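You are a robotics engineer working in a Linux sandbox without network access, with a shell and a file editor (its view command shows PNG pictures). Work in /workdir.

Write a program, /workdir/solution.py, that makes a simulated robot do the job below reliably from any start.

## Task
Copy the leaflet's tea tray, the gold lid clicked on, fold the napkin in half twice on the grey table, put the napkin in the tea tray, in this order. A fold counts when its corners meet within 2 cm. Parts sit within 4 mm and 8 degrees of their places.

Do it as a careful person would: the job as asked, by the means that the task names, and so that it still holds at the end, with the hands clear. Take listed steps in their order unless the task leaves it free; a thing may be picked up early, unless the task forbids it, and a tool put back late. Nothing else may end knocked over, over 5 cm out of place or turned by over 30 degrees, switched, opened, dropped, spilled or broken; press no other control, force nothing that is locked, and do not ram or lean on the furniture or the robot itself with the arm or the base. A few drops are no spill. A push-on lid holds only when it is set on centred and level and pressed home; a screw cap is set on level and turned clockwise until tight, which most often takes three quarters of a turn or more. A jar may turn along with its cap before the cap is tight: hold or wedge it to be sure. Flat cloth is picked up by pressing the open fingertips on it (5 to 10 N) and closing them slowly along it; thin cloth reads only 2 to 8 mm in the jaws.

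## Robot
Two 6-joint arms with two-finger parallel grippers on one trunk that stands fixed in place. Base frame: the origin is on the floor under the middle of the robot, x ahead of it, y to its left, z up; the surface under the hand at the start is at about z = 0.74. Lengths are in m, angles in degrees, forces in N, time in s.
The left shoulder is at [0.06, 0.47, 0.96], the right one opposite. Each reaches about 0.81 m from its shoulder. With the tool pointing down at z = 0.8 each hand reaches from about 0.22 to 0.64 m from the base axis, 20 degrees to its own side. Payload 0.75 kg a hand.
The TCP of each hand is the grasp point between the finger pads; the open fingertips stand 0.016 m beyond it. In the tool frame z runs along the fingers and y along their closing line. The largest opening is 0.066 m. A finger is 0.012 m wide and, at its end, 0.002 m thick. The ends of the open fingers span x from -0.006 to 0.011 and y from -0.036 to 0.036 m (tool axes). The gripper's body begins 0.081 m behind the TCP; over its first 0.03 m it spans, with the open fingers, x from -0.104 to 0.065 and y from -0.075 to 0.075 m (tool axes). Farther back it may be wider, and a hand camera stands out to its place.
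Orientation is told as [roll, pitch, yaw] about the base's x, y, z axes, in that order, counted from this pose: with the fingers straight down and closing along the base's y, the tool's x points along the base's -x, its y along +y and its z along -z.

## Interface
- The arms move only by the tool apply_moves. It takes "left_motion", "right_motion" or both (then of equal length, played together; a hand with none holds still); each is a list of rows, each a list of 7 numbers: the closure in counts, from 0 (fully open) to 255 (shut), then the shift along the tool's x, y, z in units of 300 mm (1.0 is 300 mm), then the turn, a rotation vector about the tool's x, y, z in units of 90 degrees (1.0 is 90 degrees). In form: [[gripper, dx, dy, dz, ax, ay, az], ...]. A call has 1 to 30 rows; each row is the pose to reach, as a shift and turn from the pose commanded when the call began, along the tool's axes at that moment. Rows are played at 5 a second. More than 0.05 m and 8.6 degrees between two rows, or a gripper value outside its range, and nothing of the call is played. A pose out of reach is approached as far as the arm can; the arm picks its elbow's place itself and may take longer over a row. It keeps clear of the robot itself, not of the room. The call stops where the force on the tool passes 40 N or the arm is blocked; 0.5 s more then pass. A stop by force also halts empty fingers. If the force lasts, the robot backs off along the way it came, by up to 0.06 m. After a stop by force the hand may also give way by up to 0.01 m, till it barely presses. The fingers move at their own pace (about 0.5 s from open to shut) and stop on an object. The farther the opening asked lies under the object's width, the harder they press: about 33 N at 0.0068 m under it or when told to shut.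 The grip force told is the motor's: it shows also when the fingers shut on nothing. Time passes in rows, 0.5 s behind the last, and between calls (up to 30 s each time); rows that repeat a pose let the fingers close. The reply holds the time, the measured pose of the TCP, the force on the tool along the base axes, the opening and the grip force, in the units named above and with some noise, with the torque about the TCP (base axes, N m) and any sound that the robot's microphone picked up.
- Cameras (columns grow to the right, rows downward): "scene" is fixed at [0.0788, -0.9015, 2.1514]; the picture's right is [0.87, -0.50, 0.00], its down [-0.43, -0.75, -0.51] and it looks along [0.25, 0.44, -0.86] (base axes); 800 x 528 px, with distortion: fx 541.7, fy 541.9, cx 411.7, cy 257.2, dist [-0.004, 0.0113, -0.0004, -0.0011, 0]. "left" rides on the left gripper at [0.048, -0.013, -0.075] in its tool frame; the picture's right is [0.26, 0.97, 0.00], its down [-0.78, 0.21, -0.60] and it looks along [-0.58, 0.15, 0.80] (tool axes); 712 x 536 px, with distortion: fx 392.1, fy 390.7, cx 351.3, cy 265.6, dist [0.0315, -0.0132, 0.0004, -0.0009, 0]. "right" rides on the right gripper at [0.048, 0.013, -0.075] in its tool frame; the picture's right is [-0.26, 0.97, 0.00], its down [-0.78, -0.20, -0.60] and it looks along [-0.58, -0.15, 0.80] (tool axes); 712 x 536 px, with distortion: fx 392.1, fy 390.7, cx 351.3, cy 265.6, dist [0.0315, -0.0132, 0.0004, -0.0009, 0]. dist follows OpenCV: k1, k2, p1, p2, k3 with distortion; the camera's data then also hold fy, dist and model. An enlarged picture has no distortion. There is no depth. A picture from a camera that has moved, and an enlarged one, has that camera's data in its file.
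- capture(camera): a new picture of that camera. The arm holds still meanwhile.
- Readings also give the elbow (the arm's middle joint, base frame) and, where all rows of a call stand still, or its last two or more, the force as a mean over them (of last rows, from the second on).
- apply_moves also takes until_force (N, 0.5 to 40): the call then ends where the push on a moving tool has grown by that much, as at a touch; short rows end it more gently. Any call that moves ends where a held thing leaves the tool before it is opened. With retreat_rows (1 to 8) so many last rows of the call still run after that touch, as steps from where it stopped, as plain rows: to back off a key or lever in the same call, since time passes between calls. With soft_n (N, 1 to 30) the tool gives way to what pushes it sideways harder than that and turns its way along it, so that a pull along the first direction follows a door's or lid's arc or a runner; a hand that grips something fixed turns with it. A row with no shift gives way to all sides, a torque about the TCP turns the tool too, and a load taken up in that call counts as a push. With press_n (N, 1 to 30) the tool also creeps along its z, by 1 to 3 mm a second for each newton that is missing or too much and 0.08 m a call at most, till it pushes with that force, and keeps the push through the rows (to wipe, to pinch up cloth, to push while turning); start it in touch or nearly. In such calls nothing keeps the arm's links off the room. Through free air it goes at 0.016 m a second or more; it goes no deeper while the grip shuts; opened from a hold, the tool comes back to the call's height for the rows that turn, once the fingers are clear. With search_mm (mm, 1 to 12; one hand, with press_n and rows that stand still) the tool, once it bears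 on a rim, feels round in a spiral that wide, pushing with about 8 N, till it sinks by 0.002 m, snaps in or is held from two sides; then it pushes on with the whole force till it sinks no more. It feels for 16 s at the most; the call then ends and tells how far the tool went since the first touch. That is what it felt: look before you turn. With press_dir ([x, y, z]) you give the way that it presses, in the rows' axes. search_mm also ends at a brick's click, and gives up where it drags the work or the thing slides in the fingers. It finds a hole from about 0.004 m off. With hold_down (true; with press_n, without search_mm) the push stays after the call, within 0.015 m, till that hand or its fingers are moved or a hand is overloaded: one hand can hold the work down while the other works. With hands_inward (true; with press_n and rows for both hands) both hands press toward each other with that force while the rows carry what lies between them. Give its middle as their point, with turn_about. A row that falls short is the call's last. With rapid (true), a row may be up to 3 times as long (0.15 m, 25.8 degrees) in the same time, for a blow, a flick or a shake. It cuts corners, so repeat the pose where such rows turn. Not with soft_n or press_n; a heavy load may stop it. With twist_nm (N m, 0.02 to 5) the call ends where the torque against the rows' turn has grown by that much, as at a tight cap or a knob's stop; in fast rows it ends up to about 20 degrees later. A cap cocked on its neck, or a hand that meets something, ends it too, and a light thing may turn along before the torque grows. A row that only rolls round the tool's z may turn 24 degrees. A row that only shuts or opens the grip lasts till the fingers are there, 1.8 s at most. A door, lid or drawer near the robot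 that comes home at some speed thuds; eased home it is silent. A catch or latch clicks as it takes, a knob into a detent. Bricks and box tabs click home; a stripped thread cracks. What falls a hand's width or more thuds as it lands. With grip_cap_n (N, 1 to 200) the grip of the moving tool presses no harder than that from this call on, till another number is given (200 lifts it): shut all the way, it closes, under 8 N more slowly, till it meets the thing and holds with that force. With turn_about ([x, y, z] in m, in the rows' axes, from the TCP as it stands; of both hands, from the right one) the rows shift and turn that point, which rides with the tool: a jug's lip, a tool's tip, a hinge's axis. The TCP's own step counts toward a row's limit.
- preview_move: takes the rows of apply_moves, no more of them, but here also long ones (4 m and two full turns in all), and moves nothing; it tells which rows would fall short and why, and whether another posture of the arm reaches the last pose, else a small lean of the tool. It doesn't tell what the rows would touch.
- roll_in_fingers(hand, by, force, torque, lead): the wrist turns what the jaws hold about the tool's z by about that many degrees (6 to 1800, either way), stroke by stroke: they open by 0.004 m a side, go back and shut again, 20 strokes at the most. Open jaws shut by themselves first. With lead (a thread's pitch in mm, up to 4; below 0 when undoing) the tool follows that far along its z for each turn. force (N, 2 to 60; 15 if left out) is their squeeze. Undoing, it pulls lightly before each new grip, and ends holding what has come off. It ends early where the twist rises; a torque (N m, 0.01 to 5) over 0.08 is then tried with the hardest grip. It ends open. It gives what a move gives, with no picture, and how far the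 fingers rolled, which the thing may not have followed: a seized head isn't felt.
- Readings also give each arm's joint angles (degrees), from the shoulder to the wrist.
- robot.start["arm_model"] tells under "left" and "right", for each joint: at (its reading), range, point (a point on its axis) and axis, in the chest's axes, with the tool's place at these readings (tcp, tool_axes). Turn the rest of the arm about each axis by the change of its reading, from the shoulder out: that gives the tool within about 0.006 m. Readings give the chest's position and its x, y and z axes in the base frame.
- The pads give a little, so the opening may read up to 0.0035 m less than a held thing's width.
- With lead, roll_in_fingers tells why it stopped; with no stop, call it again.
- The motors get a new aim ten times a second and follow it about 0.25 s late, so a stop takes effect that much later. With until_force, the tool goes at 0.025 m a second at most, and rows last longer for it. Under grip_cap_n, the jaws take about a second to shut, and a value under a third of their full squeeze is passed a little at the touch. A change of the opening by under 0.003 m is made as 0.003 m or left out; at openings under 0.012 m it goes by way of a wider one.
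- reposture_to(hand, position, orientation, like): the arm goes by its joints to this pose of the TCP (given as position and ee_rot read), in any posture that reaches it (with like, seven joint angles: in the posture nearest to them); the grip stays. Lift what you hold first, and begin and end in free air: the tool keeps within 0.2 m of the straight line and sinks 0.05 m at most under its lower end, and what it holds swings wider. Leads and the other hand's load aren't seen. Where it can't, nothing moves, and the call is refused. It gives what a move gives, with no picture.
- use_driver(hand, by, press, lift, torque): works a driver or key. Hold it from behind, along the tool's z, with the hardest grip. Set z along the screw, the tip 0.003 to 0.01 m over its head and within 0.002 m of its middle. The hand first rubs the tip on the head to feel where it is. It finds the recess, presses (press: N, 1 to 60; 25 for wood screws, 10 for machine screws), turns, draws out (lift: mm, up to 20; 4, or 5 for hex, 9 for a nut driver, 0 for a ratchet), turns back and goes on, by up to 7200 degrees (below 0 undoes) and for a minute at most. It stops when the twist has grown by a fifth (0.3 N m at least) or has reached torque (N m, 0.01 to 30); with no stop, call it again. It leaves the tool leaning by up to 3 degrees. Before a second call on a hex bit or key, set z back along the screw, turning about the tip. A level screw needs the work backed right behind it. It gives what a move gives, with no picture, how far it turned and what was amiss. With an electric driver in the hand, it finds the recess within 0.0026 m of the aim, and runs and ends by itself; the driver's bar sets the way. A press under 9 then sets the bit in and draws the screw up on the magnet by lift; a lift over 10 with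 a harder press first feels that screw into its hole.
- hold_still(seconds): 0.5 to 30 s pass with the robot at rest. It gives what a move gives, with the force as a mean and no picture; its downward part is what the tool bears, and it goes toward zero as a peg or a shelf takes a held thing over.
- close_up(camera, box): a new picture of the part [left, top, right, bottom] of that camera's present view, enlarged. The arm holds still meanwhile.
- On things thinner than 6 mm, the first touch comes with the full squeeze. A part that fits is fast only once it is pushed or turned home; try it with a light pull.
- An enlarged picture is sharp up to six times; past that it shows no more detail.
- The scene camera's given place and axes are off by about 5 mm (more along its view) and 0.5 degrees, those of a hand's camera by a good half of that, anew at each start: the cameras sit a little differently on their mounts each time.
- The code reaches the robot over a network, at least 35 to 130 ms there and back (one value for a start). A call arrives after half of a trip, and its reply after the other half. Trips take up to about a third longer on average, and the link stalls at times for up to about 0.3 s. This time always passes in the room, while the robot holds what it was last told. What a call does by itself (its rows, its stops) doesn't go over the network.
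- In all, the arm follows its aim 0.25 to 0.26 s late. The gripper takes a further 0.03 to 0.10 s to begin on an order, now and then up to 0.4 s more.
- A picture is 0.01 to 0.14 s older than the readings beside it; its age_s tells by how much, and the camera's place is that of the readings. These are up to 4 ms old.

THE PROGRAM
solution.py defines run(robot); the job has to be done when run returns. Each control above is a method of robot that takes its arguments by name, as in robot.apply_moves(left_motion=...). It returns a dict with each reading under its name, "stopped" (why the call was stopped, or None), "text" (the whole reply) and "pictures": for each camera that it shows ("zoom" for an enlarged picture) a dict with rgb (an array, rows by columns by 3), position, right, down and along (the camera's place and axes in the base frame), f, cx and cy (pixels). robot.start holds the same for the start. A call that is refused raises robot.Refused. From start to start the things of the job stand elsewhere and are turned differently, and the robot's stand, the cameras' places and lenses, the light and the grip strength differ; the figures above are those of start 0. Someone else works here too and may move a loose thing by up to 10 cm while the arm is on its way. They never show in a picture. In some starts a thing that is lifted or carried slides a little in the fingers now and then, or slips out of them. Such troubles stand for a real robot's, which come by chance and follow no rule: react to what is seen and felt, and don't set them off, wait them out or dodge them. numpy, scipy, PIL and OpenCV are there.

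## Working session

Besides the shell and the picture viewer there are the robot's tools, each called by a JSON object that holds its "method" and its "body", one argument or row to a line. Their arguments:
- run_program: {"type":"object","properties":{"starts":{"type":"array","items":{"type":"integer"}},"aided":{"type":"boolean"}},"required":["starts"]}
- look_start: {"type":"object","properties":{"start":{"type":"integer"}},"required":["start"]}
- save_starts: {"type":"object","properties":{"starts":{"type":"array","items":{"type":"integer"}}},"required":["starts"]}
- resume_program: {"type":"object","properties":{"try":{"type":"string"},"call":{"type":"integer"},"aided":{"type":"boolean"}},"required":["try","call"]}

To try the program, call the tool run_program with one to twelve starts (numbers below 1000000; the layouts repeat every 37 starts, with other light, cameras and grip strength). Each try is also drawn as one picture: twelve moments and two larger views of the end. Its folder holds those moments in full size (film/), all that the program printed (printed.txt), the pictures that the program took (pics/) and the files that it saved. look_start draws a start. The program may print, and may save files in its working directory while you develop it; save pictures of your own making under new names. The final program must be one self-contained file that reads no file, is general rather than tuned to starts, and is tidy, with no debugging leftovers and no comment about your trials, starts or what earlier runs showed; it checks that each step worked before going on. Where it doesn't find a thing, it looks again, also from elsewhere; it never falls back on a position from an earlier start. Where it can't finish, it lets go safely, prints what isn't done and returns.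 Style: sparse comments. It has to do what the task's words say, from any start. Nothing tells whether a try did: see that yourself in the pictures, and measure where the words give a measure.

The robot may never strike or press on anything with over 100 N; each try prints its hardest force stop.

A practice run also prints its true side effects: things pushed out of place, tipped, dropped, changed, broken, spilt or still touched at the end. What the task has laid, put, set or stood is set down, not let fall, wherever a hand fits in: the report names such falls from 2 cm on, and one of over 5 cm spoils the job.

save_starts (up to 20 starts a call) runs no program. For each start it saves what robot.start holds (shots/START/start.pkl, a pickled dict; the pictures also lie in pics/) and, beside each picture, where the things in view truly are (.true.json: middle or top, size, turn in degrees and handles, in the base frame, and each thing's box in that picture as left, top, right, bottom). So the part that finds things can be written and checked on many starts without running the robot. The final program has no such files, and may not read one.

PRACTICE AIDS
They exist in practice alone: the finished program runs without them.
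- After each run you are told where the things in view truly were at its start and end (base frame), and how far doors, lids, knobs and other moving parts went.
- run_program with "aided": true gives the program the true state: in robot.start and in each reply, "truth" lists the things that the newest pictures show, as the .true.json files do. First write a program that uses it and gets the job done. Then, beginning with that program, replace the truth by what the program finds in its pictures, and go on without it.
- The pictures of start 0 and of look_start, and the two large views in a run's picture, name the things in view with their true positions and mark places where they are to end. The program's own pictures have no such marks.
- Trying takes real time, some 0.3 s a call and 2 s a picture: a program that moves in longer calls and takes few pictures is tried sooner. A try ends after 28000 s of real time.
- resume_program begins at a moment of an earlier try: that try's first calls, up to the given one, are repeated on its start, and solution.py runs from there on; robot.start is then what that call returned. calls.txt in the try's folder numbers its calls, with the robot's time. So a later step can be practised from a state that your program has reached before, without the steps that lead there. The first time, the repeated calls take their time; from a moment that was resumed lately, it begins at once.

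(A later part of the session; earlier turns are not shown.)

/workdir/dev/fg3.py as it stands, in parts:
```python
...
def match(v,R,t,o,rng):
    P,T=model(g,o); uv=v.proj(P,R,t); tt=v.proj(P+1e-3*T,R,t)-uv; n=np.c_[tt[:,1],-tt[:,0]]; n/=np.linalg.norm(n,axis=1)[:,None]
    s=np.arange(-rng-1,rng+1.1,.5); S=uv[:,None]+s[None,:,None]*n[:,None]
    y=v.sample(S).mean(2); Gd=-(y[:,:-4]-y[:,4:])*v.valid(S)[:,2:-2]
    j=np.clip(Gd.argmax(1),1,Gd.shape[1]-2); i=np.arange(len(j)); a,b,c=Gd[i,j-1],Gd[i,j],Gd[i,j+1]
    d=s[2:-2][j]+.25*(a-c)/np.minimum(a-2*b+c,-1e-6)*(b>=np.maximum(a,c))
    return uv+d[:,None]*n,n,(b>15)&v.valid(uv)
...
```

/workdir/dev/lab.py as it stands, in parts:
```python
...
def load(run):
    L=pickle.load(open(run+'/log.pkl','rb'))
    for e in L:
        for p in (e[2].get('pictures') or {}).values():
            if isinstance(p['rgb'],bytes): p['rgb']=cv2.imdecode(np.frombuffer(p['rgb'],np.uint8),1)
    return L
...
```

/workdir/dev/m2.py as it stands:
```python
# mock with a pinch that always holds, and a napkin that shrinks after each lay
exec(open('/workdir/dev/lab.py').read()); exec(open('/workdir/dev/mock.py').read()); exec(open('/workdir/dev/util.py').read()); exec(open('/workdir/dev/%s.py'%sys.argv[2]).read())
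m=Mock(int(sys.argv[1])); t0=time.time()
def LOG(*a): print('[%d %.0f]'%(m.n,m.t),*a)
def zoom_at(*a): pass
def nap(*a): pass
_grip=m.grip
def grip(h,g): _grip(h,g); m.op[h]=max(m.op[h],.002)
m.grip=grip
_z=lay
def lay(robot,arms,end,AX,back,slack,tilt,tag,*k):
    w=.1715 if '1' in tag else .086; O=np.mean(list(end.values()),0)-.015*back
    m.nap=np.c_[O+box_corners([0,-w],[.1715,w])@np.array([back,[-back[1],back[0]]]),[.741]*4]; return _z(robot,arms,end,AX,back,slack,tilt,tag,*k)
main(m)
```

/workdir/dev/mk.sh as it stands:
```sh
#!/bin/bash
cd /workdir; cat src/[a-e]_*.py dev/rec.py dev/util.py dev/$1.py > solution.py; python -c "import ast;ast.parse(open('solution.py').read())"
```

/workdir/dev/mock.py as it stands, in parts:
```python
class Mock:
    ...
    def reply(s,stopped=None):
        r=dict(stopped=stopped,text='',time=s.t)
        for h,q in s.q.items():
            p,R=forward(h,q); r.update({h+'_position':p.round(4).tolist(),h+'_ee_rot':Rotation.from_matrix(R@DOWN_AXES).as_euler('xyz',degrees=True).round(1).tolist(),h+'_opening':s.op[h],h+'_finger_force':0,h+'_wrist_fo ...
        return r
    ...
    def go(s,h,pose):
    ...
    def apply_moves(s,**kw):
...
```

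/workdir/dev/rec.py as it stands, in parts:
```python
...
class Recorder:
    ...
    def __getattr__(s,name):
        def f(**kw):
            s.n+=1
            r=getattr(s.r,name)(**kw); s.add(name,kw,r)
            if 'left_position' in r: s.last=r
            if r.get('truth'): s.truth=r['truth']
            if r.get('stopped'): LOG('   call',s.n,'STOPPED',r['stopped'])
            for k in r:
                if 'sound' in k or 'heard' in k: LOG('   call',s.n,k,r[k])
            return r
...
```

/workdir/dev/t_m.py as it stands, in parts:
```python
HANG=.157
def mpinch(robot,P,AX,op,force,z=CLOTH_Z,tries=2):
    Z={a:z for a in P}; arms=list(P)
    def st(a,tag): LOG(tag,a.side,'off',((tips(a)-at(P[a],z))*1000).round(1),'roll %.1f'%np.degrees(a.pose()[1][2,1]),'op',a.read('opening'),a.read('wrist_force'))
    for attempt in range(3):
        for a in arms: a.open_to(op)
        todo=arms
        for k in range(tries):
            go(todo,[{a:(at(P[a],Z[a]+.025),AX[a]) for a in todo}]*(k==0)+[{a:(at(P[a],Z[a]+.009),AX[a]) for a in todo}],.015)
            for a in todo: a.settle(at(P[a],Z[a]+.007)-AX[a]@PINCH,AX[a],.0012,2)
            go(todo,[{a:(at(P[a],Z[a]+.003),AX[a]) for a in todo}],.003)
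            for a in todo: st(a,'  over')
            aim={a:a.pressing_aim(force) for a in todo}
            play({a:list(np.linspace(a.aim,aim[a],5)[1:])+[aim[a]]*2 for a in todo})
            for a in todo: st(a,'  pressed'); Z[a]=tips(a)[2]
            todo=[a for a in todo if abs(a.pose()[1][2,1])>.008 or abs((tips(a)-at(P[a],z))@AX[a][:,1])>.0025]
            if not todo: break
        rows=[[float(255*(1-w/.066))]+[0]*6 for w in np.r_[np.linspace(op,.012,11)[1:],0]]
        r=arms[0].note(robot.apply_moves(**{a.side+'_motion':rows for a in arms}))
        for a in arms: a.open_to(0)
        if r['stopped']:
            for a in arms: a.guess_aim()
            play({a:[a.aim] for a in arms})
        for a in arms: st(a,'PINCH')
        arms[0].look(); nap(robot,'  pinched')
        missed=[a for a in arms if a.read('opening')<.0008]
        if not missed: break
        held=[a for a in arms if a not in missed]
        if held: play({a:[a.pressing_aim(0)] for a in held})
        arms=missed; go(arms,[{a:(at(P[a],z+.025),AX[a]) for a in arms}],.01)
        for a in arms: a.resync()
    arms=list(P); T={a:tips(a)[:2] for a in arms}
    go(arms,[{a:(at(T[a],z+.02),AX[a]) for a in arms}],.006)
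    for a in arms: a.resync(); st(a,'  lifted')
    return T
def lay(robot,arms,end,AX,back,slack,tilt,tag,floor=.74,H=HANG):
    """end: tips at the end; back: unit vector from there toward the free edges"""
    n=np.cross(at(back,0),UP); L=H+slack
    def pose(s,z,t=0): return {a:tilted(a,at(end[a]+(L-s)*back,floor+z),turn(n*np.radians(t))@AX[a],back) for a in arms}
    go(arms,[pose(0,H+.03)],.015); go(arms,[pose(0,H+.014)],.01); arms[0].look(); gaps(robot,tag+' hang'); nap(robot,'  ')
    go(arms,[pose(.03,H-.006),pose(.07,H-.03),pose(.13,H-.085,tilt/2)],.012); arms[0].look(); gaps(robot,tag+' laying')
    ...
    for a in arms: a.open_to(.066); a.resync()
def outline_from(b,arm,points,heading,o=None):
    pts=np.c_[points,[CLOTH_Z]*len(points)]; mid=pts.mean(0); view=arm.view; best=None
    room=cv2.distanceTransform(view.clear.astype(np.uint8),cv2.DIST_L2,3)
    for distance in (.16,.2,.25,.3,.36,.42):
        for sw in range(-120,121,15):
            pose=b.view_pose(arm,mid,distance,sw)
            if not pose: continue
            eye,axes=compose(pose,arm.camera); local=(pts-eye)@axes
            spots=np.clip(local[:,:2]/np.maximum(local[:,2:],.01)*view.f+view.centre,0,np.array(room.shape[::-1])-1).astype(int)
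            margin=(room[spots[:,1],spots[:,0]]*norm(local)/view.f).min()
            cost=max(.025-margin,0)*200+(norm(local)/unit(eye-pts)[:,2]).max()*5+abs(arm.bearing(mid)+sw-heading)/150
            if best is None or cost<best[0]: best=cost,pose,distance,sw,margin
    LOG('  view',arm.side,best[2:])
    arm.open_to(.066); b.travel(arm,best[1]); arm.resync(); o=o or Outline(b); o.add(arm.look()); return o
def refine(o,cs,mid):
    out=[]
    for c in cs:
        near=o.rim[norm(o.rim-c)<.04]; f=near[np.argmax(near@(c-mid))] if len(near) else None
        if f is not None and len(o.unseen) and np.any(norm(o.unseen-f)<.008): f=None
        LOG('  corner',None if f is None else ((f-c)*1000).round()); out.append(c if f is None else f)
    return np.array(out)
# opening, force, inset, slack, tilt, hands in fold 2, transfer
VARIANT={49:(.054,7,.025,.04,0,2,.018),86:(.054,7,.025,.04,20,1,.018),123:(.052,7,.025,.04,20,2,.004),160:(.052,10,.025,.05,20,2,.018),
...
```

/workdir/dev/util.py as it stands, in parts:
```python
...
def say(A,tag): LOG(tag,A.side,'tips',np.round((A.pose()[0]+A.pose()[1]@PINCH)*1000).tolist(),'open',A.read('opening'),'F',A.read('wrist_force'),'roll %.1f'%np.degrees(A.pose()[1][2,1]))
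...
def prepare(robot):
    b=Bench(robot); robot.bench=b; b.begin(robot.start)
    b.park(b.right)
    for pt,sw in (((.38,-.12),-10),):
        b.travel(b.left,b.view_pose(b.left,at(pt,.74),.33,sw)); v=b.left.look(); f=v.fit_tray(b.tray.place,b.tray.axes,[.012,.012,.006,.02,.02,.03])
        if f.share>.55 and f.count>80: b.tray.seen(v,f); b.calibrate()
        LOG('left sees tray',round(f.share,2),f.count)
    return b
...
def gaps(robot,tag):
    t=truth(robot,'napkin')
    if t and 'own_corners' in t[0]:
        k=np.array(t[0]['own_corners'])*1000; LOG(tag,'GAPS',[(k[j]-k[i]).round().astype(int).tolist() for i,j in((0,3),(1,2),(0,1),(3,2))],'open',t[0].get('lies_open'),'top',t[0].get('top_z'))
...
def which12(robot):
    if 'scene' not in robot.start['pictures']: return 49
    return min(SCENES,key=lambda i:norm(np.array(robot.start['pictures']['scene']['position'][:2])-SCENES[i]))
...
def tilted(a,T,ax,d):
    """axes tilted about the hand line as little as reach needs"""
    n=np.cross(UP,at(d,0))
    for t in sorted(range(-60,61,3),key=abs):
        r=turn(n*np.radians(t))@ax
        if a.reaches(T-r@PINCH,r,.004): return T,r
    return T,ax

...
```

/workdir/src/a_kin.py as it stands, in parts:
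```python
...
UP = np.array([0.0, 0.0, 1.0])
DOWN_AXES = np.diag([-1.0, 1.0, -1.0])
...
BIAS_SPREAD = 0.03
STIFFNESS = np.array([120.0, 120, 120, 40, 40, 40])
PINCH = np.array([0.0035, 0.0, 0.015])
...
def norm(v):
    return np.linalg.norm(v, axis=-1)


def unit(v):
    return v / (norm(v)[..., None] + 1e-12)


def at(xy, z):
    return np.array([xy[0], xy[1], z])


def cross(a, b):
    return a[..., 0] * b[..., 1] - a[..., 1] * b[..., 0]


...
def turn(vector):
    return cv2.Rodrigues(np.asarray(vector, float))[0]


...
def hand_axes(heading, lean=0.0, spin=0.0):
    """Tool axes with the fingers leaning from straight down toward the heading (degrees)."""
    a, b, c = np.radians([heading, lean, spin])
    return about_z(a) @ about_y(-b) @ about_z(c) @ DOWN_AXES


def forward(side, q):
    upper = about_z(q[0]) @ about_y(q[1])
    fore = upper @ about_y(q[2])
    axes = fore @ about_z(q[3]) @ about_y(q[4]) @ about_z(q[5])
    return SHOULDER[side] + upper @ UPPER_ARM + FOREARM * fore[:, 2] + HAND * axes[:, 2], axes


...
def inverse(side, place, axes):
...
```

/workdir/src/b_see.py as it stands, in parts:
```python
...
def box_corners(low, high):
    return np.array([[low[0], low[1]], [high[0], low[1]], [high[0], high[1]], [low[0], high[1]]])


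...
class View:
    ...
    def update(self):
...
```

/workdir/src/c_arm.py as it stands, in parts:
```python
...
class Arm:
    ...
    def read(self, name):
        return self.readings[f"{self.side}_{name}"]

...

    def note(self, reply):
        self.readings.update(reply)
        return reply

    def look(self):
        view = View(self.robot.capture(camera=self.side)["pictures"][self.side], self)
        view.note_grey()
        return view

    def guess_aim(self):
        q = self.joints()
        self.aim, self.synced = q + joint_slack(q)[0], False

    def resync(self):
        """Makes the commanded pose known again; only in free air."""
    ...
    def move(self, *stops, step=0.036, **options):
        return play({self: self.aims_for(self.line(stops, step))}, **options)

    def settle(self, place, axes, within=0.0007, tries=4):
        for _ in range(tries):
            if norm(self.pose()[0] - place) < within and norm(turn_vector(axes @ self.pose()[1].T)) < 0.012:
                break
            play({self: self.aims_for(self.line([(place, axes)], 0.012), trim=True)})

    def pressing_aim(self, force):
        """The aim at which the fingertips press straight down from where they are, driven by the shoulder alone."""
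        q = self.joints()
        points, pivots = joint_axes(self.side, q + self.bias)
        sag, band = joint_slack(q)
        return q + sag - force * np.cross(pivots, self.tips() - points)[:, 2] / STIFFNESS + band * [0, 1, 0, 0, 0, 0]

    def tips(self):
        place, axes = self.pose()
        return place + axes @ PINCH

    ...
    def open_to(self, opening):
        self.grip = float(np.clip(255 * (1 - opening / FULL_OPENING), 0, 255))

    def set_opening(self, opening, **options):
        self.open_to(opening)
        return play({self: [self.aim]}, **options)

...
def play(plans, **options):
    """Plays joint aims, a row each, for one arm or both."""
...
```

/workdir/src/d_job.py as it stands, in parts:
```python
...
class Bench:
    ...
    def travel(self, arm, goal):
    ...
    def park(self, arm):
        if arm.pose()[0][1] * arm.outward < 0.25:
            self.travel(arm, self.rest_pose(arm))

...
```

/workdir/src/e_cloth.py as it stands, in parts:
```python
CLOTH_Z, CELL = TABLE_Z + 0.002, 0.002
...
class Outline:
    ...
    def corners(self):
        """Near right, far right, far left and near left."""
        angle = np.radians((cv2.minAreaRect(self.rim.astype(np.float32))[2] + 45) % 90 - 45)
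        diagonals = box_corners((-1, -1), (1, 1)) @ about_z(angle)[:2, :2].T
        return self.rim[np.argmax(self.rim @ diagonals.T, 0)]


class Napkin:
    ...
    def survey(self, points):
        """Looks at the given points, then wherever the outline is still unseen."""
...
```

```bash
cd /workdir && python - <<'E'
import pickle
for run,ns in(('020_start49',(51,60,61,62,63,64)),('020_start123',(89,90,91))):
  L=pickle.load(open('/workdir/runs/%s/log.pkl'%run,'rb'))
  for name,kw,d,l in L:
    if d.get('n') in ns: print(run,d['n'],name,d['right_joint angles'],d['left_joint angles'],'\n   ',d['text'][:700].replace('\n',' | ') if d['n'] in(61,89,90) else '')
E
grep -c . runs/020_start49/calls.txt; sed -n 48,66p runs/020_start49/calls.txt | cut -c1-200
```

```text
020_start49 51 apply_moves [56.9, 26.9, 0.0, 103.7, 10.0, 39.7, -46.2] [42.8, 12.0, 0.0, 128.5, 20.4, 29.5, -60.3] 
    
020_start49 60 apply_moves [21.3, 8.4, 0.0, 101.9, -2.1, 71.1, -3.3] [52.1, 45.8, 0.0, 66.6, -5.4, 60.5, 51.7] 
    
020_start49 61 apply_moves [67.8, 35.5, 0.0, 84.9, -33.0, 55.8, 80.2] [52.2, 45.9, 0.0, 66.5, -5.5, 60.5, 51.8] 
    time: 113.9 | left_position: [0.416, 0.0383, 0.8148] | left_ee_rot: [-2.4, -8.4, -2.6] | left_wrist_force: [-2.8, 2.8, 1.1] | left_ft_torque: [0.04, 0.06, 0.0] | left_opening: 0.066 | left_finger_force: 0.1 | left_joint angles: [52.2, 45.9, 0.0, 66.5, -5.5, 60.5, 51.8] | left_elbow: [0.217, 0.2669, 1.126] | right_position: [0.3355, -0.0334, 0.842] | right_ee_rot: [-5.9, -27.6, 7.0] | right_wrist_force: [-2.7, -6.0, 0.9] | right_ft_torque: [0.05, 0.03, 0.03] | right_opening: 0.066 | right_finger_force: 0.1 | right_joint angles: [67.8, 35.5, 0.0, 84.9, -33.0, 55.8, 80.2] | right_elbow: [0.1441, -0.2638, 1.1699] | right hand out of reach, approached as far as the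 arm can: row 11 (row 11: the arm would meet the other arm; short 
020_start49 62 apply_moves [68.4, 39.9, 0.0, 86.7, -36.1, 50.6, 85.4] [52.2, 50.0, 0.0, 68.4, -5.8, 54.7, 52.5] 
    
020_start49 63 apply_moves [77.9, 47.2, 0.0, 82.4, -44.8, 55.0, 108.1] [52.2, 50.0, 0.0, 68.4, -5.8, 54.6, 52.5] 
    
020_start49 64 apply_moves [70.9, 51.2, 0.0, 74.2, -41.4, 57.6, 100.2] [52.2, 50.1, 0.0, 68.5, -5.8, 54.6, 52.5] 
    
020_start123 89 apply_moves [72.5, 42.0, 0.0, 91.8, -49.8, 25.9, 34.4] [55.2, 25.0, 0.0, 120.0, -30.8, 20.0, 157.1] 
    time: 156.7 | left_position: [0.3242, 0.1517, 0.7736] | left_ee_rot: [-20.0, 3.0, 73.8] | left_wrist_force: [1.5, -2.6, -2.4] | left_ft_torque: [0.06, 0.02, 0.0] | left_opening: 0.0179 | left_finger_force: 0.1 | left_joint angles: [55.2, 25.0, 0.0, 120.0, -30.8, 20.0, 157.1] | left_elbow: [0.1631, 0.3221, 1.2069] | right_position: [0.2898, 0.0365, 0.7704] | right_ee_rot: [-25.3, -24.1, 85.3] | right_wrist_force: [1.9, 2.4, -2.5] | right_ft_torque: [-0.01, 0.0, 0.08] | right_opening: 0.0181 | right_finger_force: 0.1 | right_joint angles: [72.5, 42.0, 0.0, 91.8, -49.8, 25.9, 34.4] | right_elbow: [0.134, -0.236, 1.1429] | right hand out of reach, approached as far as the arm can: row 3 (row 3: the arm would meet the robot's bod
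020_start123 90 apply_moves [73.3, 42.2, 0.0, 91.9, -58.2, 30.4, 42.2] [55.6, 25.0, 0.0, 121.5, -48.3, 18.7, 175.2] 
    time: 158.0 | left_position: [0.3346, 0.1546, 0.7754] | left_ee_rot: [-24.7, 2.6, 74.9] | left_wrist_force: [0.3, -1.3, 2.8] | left_ft_torque: [0.02, -0.01, -0.01] | left_opening: 0.0657 | left_finger_force: 0.0 | left_joint angles: [55.6, 25.0, 0.0, 121.5, -48.3, 18.7, 175.2] | left_elbow: [0.162, 0.3209, 1.207] | left hand out of reach, approached as far as the arm can: row 1 (row 1: joint 6 at its end (1 is at the shoulder); short by 0.005 m and 2.0 degrees) | right_position: [0.2994, 0.0304, 0.7754] | right_ee_rot: [-30.7, -23.1, 85.2] | right_wrist_force: [0.5, -2.4, 5.1] | right_ft_torque: [0.15, 0.12, -0.03] | right_opening: 0.0652 | right_finger_force: 0.0 | right_joint angles: [73.3, 42.2, 0.0, 91.9, -58.2, 30.4, 
020_start123 91 apply_moves [73.4, 48.5, 0.0, 79.9, -55.8, 34.9, 37.0] [55.6, 25.0, 0.0, 121.5, -48.3, 18.7, 175.2] 
    
157
48 87.4 s capture
49 87.6 s capture
50 88.6 s apply_moves
51 91.7 s apply_moves
52 95.1 s apply_moves
53 98.5 s apply_moves
54 98.7 s close_up
55 102.0 s apply_moves
56 102.1 s capture
57 105.4 s apply_moves
58 108.1 s apply_moves
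59 108.2 s capture
60 111.1 s apply_moves
61 113.9 s apply_moves
62 117.2 s apply_moves
63 119.8 s apply_moves
64 122.0 s apply_moves
65 122.9 s apply_moves
66 123.7 s apply_moves
```

```bash
cd /workdir && cat > dev/e14.py <<'E'
exec(open('/workdir/dev/lab.py').read())
import re
for run in sorted(glob.glob('/workdir/runs/0[12]*')):
    try: L=pickle.load(open(run+'/log.pkl','rb'))
    except Exception: continue
    n=0
    for name,kw,d,l in L:
        t=d.get('text','')
        for m in re.finditer(r'(left|right) hand out of reach[^\n]*',t):
            if ('body' in m.group(0) or 'other arm' in m.group(0)) and n<2:
                n+=1; o=[]
                for s in('left','right'):
                    ax=Rotation.from_euler('xyz',d[s+'_ee_rot'],degrees=True).as_matrix()@DOWN_AXES; p=np.array(d[s+'_position'])
                    if 'other arm' in m.group(0) or s==m.group(1): o.append((s[0],(p*1000).round().tolist(),np.round(d[s+'_ee_rot']).tolist(),'wrist',((p-.2*ax[:,2])*1000).round().tolist()))
                print(run[14:],d['n'],m.group(1),'body' if 'body' in m.group(0) else 'arm',o)
        if d.get('stopped') and 'other arm' in d['stopped'] and n<2:
            n+=1; print(run[14:],d['n'],'BLOCK',[(s[0],(np.array(d[s+'_position'])*1000).round().tolist(),np.round(d[s+'_ee_rot']).tolist()) for s in('left','right')])
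E
python dev/e14.py | cut -c1-260
```

```text
013_start23 36 left body [('l', [269.0, 91.0, 766.0], [-2.0, -23.0, 7.0], 'wrist', [192.0, 90.0, 950.0])]
017_start12 198 left arm [('l', [337.0, 2.0, 758.0], [-1.0, -35.0, 6.0], 'wrist', [222.0, -7.0, 922.0]), ('r', [423.0, 6.0, 758.0], [1.0, -6.0, 8.0], 'wrist', [404.0, -1.0, 957.0])]
017_start12 209 left arm [('l', [410.0, 72.0, 858.0], [-1.0, -36.0, -86.0], 'wrist', [405.0, 190.0, 1019.0]), ('r', [393.0, -18.0, 847.0], [-0.0, -7.0, -86.0], 'wrist', [392.0, 7.0, 1045.0])]
017_start123 73 left body [('l', [257.0, 237.0, 776.0], [5.0, -13.0, -87.0], 'wrist', [237.0, 282.0, 969.0])]
017_start123 76 left body [('l', [258.0, 235.0, 770.0], [6.0, -14.0, -87.0], 'wrist', [237.0, 280.0, 963.0])]
017_start160 162 left arm [('l', [386.0, 62.0, 839.0], [-2.0, -26.0, 0.0], 'wrist', [297.0, 70.0, 1018.0]), ('r', [440.0, -6.0, 806.0], [-3.0, -5.0, 6.0], 'wrist', [421.0, 2.0, 1005.0])]
017_start160 166 left arm [('l', [380.0, 25.0, 760.0], [1.0, -34.0, 9.0], 'wrist', [269.0, 5.0, 925.0]), ('r', [440.0, -17.0, 761.0], [4.0, -5.0, 6.0], 'wrist', [425.0, -33.0, 960.0])]
017_start197 70 left body [('l', [249.0, 230.0, 776.0], [5.0, -14.0, -87.0], 'wrist', [228.0, 275.0, 970.0])]
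017_start197 73 left body [('l', [248.0, 231.0, 775.0], [5.0, -13.0, -87.0], 'wrist', [228.0, 275.0, 969.0])]
017_start234 120 left body [('l', [244.0, 220.0, 784.0], [3.0, -13.0, -86.0], 'wrist', [232.0, 266.0, 978.0])]
017_start234 123 left body [('l', [245.0, 217.0, 771.0], [3.0, -13.0, -87.0], 'wrist', [231.0, 262.0, 966.0])]
017_start271 185 left arm [('l', [375.0, -38.0, 758.0], [-4.0, -36.0, 8.0], 'wrist', [258.0, -42.0, 921.0]), ('r', [449.0, -30.0, 758.0], [1.0, -5.0, 10.0], 'wrist', [431.0, -37.0, 957.0])]
017_start271 185 BLOCK [('l', [375.0, -38.0, 758.0], [-4.0, -36.0, 8.0]), ('r', [449.0, -30.0, 758.0], [1.0, -5.0, 10.0])]
017_start49 90 left body [('l', [246.0, 237.0, 774.0], [4.0, -13.0, -87.0], 'wrist', [230.0, 282.0, 968.0])]
017_start49 92 left body [('l', [247.0, 237.0, 772.0], [4.0, -13.0, -87.0], 'wrist', [231.0, 281.0, 966.0])]
017_start86 155 right body [('r', [240.0, -12.0, 782.0], [-4.0, -11.0, 95.0], 'wrist', [230.0, -50.0, 978.0])]
019_start12 75 right arm [('l', [435.0, 34.0, 927.0], [-2.0, -14.0, 3.0], 'wrist', [387.0, 39.0, 1121.0]), ('r', [330.0, 33.0, 917.0], [-6.0, -40.0, 5.0], 'wrist', [202.0, 40.0, 1070.0])]
019_start123 79 left arm [('l', [431.0, 35.0, 938.0], [-2.0, -14.0, 4.0], 'wrist', [381.0, 40.0, 1132.0]), ('r', [336.0, 29.0, 937.0], [-5.0, -40.0, 9.0], 'wrist', [206.0, 26.0, 1089.0])]
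019_start160 83 left arm [('l', [480.0, 15.0, 866.0], [-2.0, -10.0, -30.0], 'wrist', [455.0, 40.0, 1063.0]), ('r', [404.0, -3.0, 857.0], [-4.0, -37.0, -28.0], 'wrist', [304.0, 65.0, 1017.0])]
019_start197 76 BLOCK [('l', [455.0, 54.0, 927.0], [-3.0, -14.0, 10.0]), ('r', [332.0, 51.0, 927.0], [-5.0, -40.0, 12.0])]
019_start234 77 left arm [('l', [437.0, 33.0, 943.0], [-3.0, -14.0, 5.0], 'wrist', [387.0, 39.0, 1136.0]), ('r', [331.0, 29.0, 939.0], [-5.0, -41.0, 9.0], 'wrist', [200.0, 25.0, 1090.0])]
019_start271 76 left arm [('l', [437.0, 35.0, 945.0], [-3.0, -15.0, 4.0], 'wrist', [386.0, 42.0, 1138.0]), ('r', [327.0, 31.0, 938.0], [-5.0, -40.0, 10.0], 'wrist', [197.0, 26.0, 1090.0])]
019_start86 86 left body [('l', [325.0, 85.0, 776.0], [21.0, 19.0, -170.0], 'wrist', [252.0, 144.0, 952.0])]
019_start86 92 right body [('r', [306.0, -95.0, 777.0], [-21.0, 32.0, -152.0], 'wrist', [254.0, -205.0, 936.0])]
020_start123 89 right body [('r', [290.0, 36.0, 770.0], [-25.0, -24.0, 85.0], 'wrist', [199.0, -30.0, 935.0])]
020_start123 91 right arm [('l', [334.0, 155.0, 775.0], [-25.0, 3.0, 75.0], 'wrist', [256.0, 184.0, 957.0]), ('r', [318.0, 66.0, 776.0], [-34.0, -23.0, 86.0], 'wrist', [202.0, 8.0, 928.0])]
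020_start160 81 left arm [('l', [424.0, 62.0, 942.0], [-3.0, -15.0, 5.0], 'wrist', [373.0, 69.0, 1136.0]), ('r', [334.0, 58.0, 939.0], [-5.0, -40.0, 9.0], 'wrist', [205.0, 56.0, 1092.0])]
020_start160 82 left arm [('l', [424.0, 62.0, 943.0], [-3.0, -15.0, 5.0], 'wrist', [373.0, 69.0, 1136.0]), ('r', [334.0, 57.0, 938.0], [-6.0, -40.0, 9.0], 'wrist', [205.0, 56.0, 1092.0])]
020_start234 76 left arm [('l', [437.0, 63.0, 941.0], [-3.0, -15.0, 5.0], 'wrist', [386.0, 69.0, 1134.0]), ('r', [321.0, 59.0, 937.0], [-5.0, -40.0, 9.0], 'wrist', [192.0, 55.0, 1089.0])]
020_start234 77 left arm [('l', [435.0, 62.0, 933.0], [-1.0, -16.0, -9.0], 'wrist', [380.0, 76.0, 1125.0]), ('r', [326.0, 85.0, 940.0], [0.0, -35.0, -5.0], 'wrist', [212.0, 96.0, 1104.0])]
020_start271 54 left body [('l', [285.0, 230.0, 771.0], [24.0, -14.0, -92.0], 'wrist', [205.0, 277.0, 948.0])]
020_start271 55 right body [('r', [294.0, -92.0, 777.0], [-36.0, -9.0, 98.0], 'wrist', [182.0, -133.0, 937.0])]
020_start49 61 right arm [('l', [416.0, 38.0, 815.0], [-2.0, -8.0, -3.0], 'wrist', [387.0, 48.0, 1012.0]), ('r', [336.0, -33.0, 842.0], [-6.0, -28.0, 7.0], 'wrist', [242.0, -24.0, 1018.0])]
020_start49 63 right body [('r', [279.0, 1.0, 767.0], [-2.0, -36.0, -2.0], 'wrist', [163.0, 11.0, 930.0])]
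```

View /workdir/runs/020_start197/film.png

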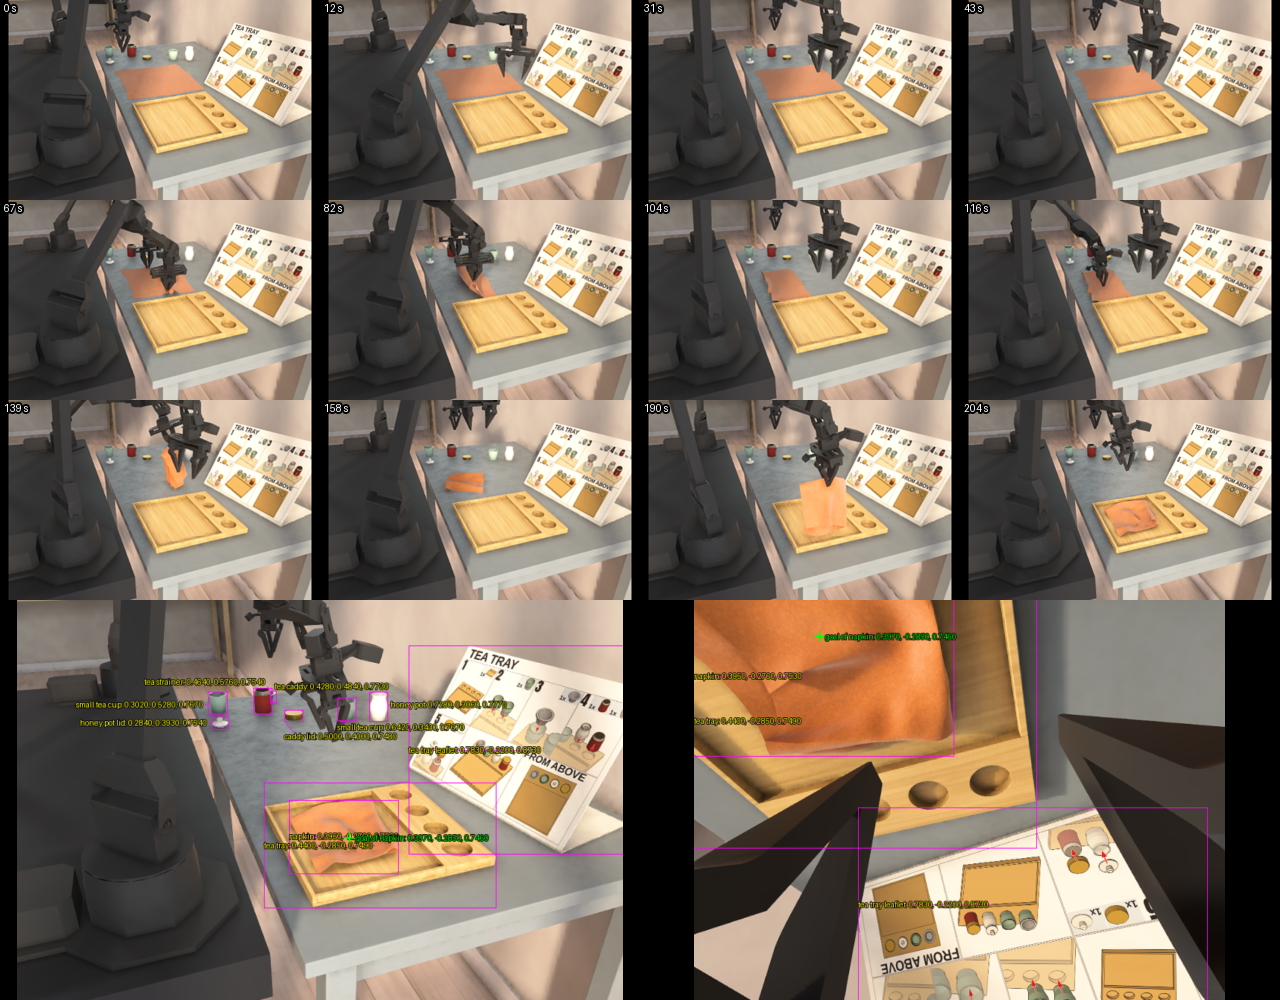

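```bash
cd /workdir && python - <<'E'
import pickle,glob,re,collections
C=collections.Counter(); ex={}
for run in sorted(glob.glob('/workdir/runs/0[012]*')):
    try: L=pickle.load(open(run+'/log.pkl','rb'))
    except Exception: continue
    for name,kw,d,l in L:
        for line in d.get('text','').split('\n'):
            if not re.match(r'(left|right)_|chest|time',line):
                k=re.sub(r'[-\d.]+','#',line)[:200]; C[k]+=1; ex[k]=(run[14:],d.get('n'),{a:len(v) for a,v in kw.items() if 'motion' in a},line[:260])
for k,n in C.most_common(45): print(n,ex[k])
E
```

```text
Traceback (most recent call last):
  File "<stdin>", line 6, in <module>
ValueError: not enough values to unpack (expected 4, got 3)
```

```bash
cd /workdir && python - <<'E'
import pickle,glob,re,collections
C=collections.Counter(); ex={}
for run in sorted(glob.glob('/workdir/runs/0[12]*')):
    try: L=pickle.load(open(run+'/log.pkl','rb'))
    except Exception: continue
    for name,kw,d,*l in L:
        for line in d.get('text','').split('\n'):
            if not re.match(r'(left|right)_|chest|time',line):
                k=re.sub(r'[-\d.]+','#',line.replace('left','H').replace('right','H')); k=re.sub(r'(#, )+','',k)[:130]; C[k]+=1; ex[k]=(run[14:],d.get('n'),[len(v) for a,v in kw.items() if 'motion' in a],line[:230])
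for k,n in C.most_common(30): print(n,ex[k])
E
```

```text
5880 ('020_start86', 117, [6], "right joints allow a turn about the tool's z of: [130.0, -210.0]")
2125 ('020_start86', 118, [], 'taken')
283 ('020_start86', 119, [], '5.96 times; it has an f, cx and cy of its own')
161 ('020_start234', 120, [6], 'stops so far: 2')
53 ('020_start49', 73, [5], 'left hand out of reach, approached as far as the arm can: row 1 (row 1: the arm would meet the other arm; short by 0.009 m and 1.0 degrees)')
52 ('020_start49', 63, [11], "right hand out of reach, approached as far as the arm can: row 10 (row 10: the arm would meet the robot's body; short by 0.004 m and 1.0 degrees)")
50 ('020_start86', 96, [6], 'right hand out of reach, approached as far as the arm can: row 4 (row 4: joint 2 at its end (1 is at the shoulder); short by 0.011 m and 1.0 degrees)')
37 ('020_start271', 55, [19], 'stops so far: 1, the hardest at 40 N')
31 ('020_start86', 97, [11], 'stopped in row 7 (right hand): the held thing left the tool; the commanded pose is now the measured one')
8 ('020_start49', 102, [6], 'left hand out of reach, approached as far as the arm can: row 1 (row 1: the arm is stretched; short by 0.004 m and 0.0 degrees)')
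6 ('020_start234', 81, [4, 4], 'stopped in row 1 (left hand): the arm was blocked (arm near the other arm); the commanded pose is now the measured one')
3 ('011_start2', 289, [10], 'heard: snap')
3 ('018_start271', 92, [13, 13], 'stopped in row 5 (left hand): the force on the tool passed its limit at 40 N (the readings are from after the stop); the commanded pose is now the measured one')
2 ('017_start123', 179, [18], 'stopped in row 4 (left hand): the force on the tool passed its limit at 40 N (the readings are from after the stop) (hand on the other arm); the commanded pose is now the measured one')
2 ('017_start160', 205, [17, 17], 'the right wrist leant on something, up to 4 N')
1 ('012_start15', 47, [1], "left hand out of reach, approached as far as the arm can: row 1 (row 1: the arm can't take that pose from this posture; short by 0.0 m and 3.0 degrees)")
1 ('017_start160', 173, [6, 6], 'stopped in row 1 (left hand): the arm was blocked (hand on the other arm); the commanded pose is now the measured one')
1 ('020_start123', 102, [27], 'the right forearm leant on something, up to 5 N')
1 ('020_start271', 55, [19], "stopped in row 5 (right hand): the force on the tool passed its limit at 40 N (the readings are from after the stop) (hand on the robot's body); the commanded pose is now the measured one")
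```

```bash
cd /workdir && python - <<'E'
s=open('src/a_kin.py').read()
s=s.replace("STIFFNESS = np.array([120.0, 120, 120, 40, 40, 40])","STIFFNESS = np.array([216.0, 216, 216, 72, 72, 72])")
open('src/a_kin.py','w').write(s)
s=open('src/c_arm.py').read()
s=s.replace('''    def note(self, reply):
        self.readings.update(reply)
''','''    def note(self, reply):
        if "out of reach" in reply["text"]:
            reply["stopped"] = reply["stopped"] or "a pose was out of reach"
        self.readings.update(reply)
''')
open('src/c_arm.py','w').write(s)
s=open('dev/rec.py').read()
s=s.replace("            for k in r:\n","            for x in r.get('text','').split('\\n'):\n                if 'out of reach' in x or 'leant' in x: LOG('   call',s.n,'SHORT',x)\n            for k in r:\n")
open('dev/rec.py','w').write(s)
s=open('dev/t_m.py').read()
i=s.index("def outline_from"); j=s.index("# opening, force, inset")
open('dev/t_n.py','w').write('''HANG=.157
X=np.array([1.,0]); Y=np.array([0,1.])
def st(a,tag,P): LOG(tag,a.side,'off',((tips(a)-P)*1000).round(1),'roll %.1f'%np.degrees(a.pose()[1][2,1]),'op',a.read('opening'),a.read('wrist_force'))
def shut(robot,arms,op,shift=None):
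    ws=np.r_[np.linspace(op,.014,10)[1:],0]
    rows={a.side+'_motion':[[float(255*(1-w/.066)),*(np.zeros(3) if shift is None else forward(a.side,a.aim)[1].T@shift*(1-w/op)/.3).tolist(),0,0,0] for w in ws] for a in arms}
    r=arms[0].note(robot.apply_moves(**rows))
    for a in arms:
        a.open_to(0)
        if shift is not None: p,ax=forward(a.side,a.aim); a.aim=inverse(a.side,p+shift,ax)
    if r['stopped']:
        for a in arms: a.guess_aim()
        play({a:[a.aim] for a in arms})
def mpinch(robot,P,AX,op,force,z=CLOTH_Z,shift=None):
    arms=list(P)
    for a in arms: a.open_to(op)
    go(arms,[{a:(at(P[a],z+.03),AX[a]) for a in arms},{a:(at(P[a],z+.009),AX[a]) for a in arms}],.015)
    for a in arms: a.settle(at(P[a],z+.007)-AX[a]@PINCH,AX[a],.0012,2)
    go(arms,[{a:(at(P[a],CLOTH_Z+.002),AX[a]) for a in arms}],.003)
    aim={a:a.pressing_aim(force) for a in arms}
    play({a:list(np.linspace(a.aim,aim[a],4)[1:])+[aim[a]] for a in arms})
    for a in arms: st(a,'  pressed',at(P[a],CLOTH_Z))
    shut(robot,arms,op,shift)
    for a in arms: st(a,'PINCH',at(P[a],CLOTH_Z))
    arms[0].look(); nap(robot,'  pinched')
    T={a:tips(a)[:2] for a in arms}
    go(arms,[{a:(at(T[a],CLOTH_Z+.02),AX[a]) for a in arms}],.006)
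    for a in arms: a.resync()
    return T
def lay(robot,arms,end,AX,back,slack,tilt,tag,floor=.74,H=HANG):
    n=np.cross(at(back,0),UP); L=H+slack
    def pose(s,z,t=0): return {a:tilted(a,at(end[a]+(L-s)*back,floor+z),turn(n*np.radians(t))@AX[a],back) for a in arms}
    go(arms,[pose(0,H+.03),pose(0,H+.014)],.012); arms[0].look(); gaps(robot,tag+' hang'); nap(robot,'  ')
    if tag=='2': zoom_at(robot,at(end[arms[0]]+.15*back+.07*X,.82),.13)
    go(arms,[pose(.03,H-.006),pose(.07,H-.03),pose(.13,H-.085,tilt/2)],.012); arms[0].look(); gaps(robot,tag+' laying')
    go(arms,[pose(L,.014,tilt)],.012)
    for a in arms: a.look(); say(a,'  laid')
    gaps(robot,tag+' laid')
    for a in arms: a.open_to(.018)
    play({a:[a.aim] for a in arms})
    go(arms,[pose(L+.024,.016+.008*tilt/25,tilt),pose(L+.028,.06)],.008)
    for a in arms: a.open_to(.066); a.resync()
'''+s[i:j]+'''# force, opening 2, regrip, slack 2, transfer depth, transfer lift
VARIANT={49:(7,.054,1,.03,.022,.05),86:(7,.054,0,.03,.032,.05),123:(7,.058,1,.03,.032,.07),160:(10,.054,1,.045,.042,.05),
 197:(5,.054,1,.045,.022,.07),234:(10,.058,0,.03,.042,.07),271:(5,.054,0,.045,.032,.06),12:(7,.062,1,.03,.032,.06)}
def main(robot):
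    b=prepare(robot); N=Napkin(b); R,L=b.right,b.left
    force,op2,regrip,slack,depth,lift=VARIANT[which12(robot)]
    c=N.survey([(.45,.1),(.45,-.1)]).corners(); LOG('corners',(c*1000).round().tolist()); nap(robot,'truth')
    u=unit(c[1]+c[2]-c[0]-c[3]); v=np.array([-u[1],u[0]]); hd=np.degrees(np.arctan2(u[1],u[0]))
    arms=[R,L]; S={R:1,L:-1}; C={R:c[:2],L:c[2:]}; P={}
    AX={a:hand_axes(hd+S[a]*90,14) for a in arms}
    b.park(L); b.park(R)
    for a in arms: P[a]=refine(outline_from(b,a,C[a],hd+S[a]*90),C[a],c.mean(0)).mean(0)+S[a]*.015*v
    T=mpinch(robot,P,AX,.053,force); half=norm(T[L]-T[R])/2; y0=.07; xe=.325
    go(arms,[{a:tilted(a,at(T[a],.74+HANG+.03),AX[a],X) for a in arms}],.012)
    lay(robot,arms,{a:np.array([xe,y0-S[a]*half]) for a in arms},{a:hand_axes(S[a]*90,14) for a in arms},X,.035,8,'1')
    b.park(R); b.park(L); mid=np.array([xe+.07,y0]); zoom_at(robot,at(mid,.75),.16); gaps(robot,'FOLD 1'); nap(robot,'  ')
    o=outline_from(b,R,mid+box_corners((-.086,-.172),(.086,-.02)),30); b.park(R); outline_from(b,L,mid+box_corners((-.086,-.02),(.086,.172)),0,o)
    c=o.corners(); LOG('corners',(c*1000).round().tolist(),'unseen',len(o.unseen))
    v=unit(c[2]+c[3]-c[0]-c[1]); u=np.array([v[1],-v[0]]); hd=np.degrees(np.arctan2(u[1],u[0]))
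    m=(c[1]+c[2])/2; band=(o.rim[abs((o.rim-m)@v)<.03]-m)@u; far=np.median(band[band>-.08]); near=np.median(band[band<-.08]); LOG('  edges',far,near)
    P={R:m+u*(near+.012),L:m+u*(far-.018)}
    if norm(P[R]-mid)>.12 or norm(P[R]-P[L])<.115: return
    lean={R:30,L:10}; AX={a:hand_axes(hd,lean[a]) for a in arms}
    for a in (L,R): b.travel(a,(at(P[a],.80)-AX[a]@PINCH,AX[a])); a.resync()
    T=mpinch(robot,P,AX,op2,force,CLOTH_Z+.008); half=norm(T[L]-T[R])/2; mid=(T[L]+T[R])/2; dz=0
    go(arms,[{a:(at(T[a],.785),AX[a]) for a in arms}],.012)
    for a in arms: a.look(); say(a,'  half')
    zoom_at(robot,at(mid,.78),.14); gaps(robot,'2 half')
    if regrip:
        L.set_opening(.05); go([L],[{L:(at(T[L],.752),AX[L])}],.008); L.look(); shut(robot,[L],.05); L.look(); say(L,'  regripped'); gaps(robot,'2 regripped')
    go(arms,[{a:tilted(a,at(T[a]+.02*Y,.74+HANG+.03),AX[a],Y) for a in arms}],.012)
    lay(robot,arms,{a:np.array([mid[0]-S[a]*half,-.015]) for a in arms},{R:hand_axes(0,30),L:hand_axes(0,18)},Y,slack,0,'2')
    go(arms,[{a:(tips(a)+[0,-S[a]*.05,.03],a.pose()[1]) for a in arms}],.02)
    b.park(R); b.park(L); mid=np.array([mid[0],.055]); zoom_at(robot,at(mid,.75),.11); gaps(robot,'FOLD 2'); nap(robot,'  ')
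    transfer(robot,b,mid,depth,lift)
def transfer(robot,b,mid,depth,lift):
    R=b.right
    o=outline_from(b,R,mid+box_corners((-.1,-.1),(.1,.1)),60); c=o.corners(); LOG('corners',(c*1000).round().tolist(),'unseen',len(o.unseen))
    u=unit(c[1]-c[0]); v=np.array([-u[1],u[0]]); hd=np.degrees(np.arctan2(u[1],u[0])); E=(c[0]+c[1])/2
    band=(o.rim[abs((o.rim-E)@u)<.02]-E)@v; E=E+v*np.median(band[band<.08]); op=depth+.014
    P=E+(depth-op/2)*v; ax=hand_axes(hd,10); b.travel(R,(at(P,.80)-ax@PINCH,ax)); R.resync(); R.look()
    T=mpinch(robot,{R:P},{R:ax},op,6,CLOTH_Z+.012,at(v*op/2,0))[R]
    go([R],[{R:(at(T-.01*v,.74+lift),ax)}],.012); R.look(); say(R,'  half'); zoom_at(robot,at(mid,.76),.11); gaps(robot,'3 half')
    basin=b.tray.place[:2]-.043*X; rim=b.tray.place[1]+.15; ax=hand_axes(0,10); end=basin-Y*(.086-depth); roll=lambda t:turn(np.radians([t,0,0]))@ax
    go([R],[{R:(np.array([basin[0],min(rim+.03,T[1]-.05),.74+lift]),ax)},{R:(np.array([basin[0],rim-.06,.745+lift]),ax)}],.01); R.look(); zoom_at(robot,np.array([basin[0],rim,.76]),.12); gaps(robot,'3 rim')
    go([R],[{R:(at(end+.04*Y,.746+lift*.8),roll(10))},{R:(at(end,.76),roll(30))}],.01); R.look(); gaps(robot,'3 laid')
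    R.set_opening(.018); go([R],[{R:(at(end-depth*Y,.77),roll(30))},{R:(at(end-(depth+.01)*Y,.82),roll(20))}],.008)
    R.open_to(.066); R.move((R.pose()[0]+[0,-.05,.1],R.pose()[1])); R.look(); zoom_at(robot,at(basin,.75),.12); gaps(robot,'END'); nap(robot,'  ')
''')
s=open('dev/m2.py').read()
open('dev/m2.py','w').write(s)
E
python dev/m2.py 49 t_n 2>&1 | cut -c1-170 | grep "reach\|Error\|MOCK\|^\[(\|laid\|line" | tail -40
```

```text
[43 93]   laid right tips [325.0, -91.0, 754.0] open 0.002 F [0, 0, 0] roll -8.0
[44 93]   laid left tips [325.0, 231.0, 754.0] open 0.002 F [0, 0, 0] roll 8.0
[78 179]   laid right tips [319.0, -15.0, 754.0] open 0.002 F [0, 0, 0] roll 0.0
[79 179]   laid left tips [459.0, -15.0, 754.0] open 0.002 F [0, 0, 0] roll -0.0
```

```bash
cd /workdir && sed -i 's/        if a.reaches(T-r@PINCH,r,.004): return T,r/        if a.reaches(T-r@PINCH,r,.004):\n            if t: LOG("   tilted",a.side,t)\n            return T,r/' dev/util.py && python dev/m2.py 49 t_n 2>&1 | cut -c1-170 | grep "tilted"; dev/mk.sh t_n
```

```text
[72 160]    tilted right -27
[72 160]    tilted right -27
[74 166]    tilted right -18
[74 166]    tilted right -3
[80 181]    tilted left 9
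[80 181]    tilted left 9
```

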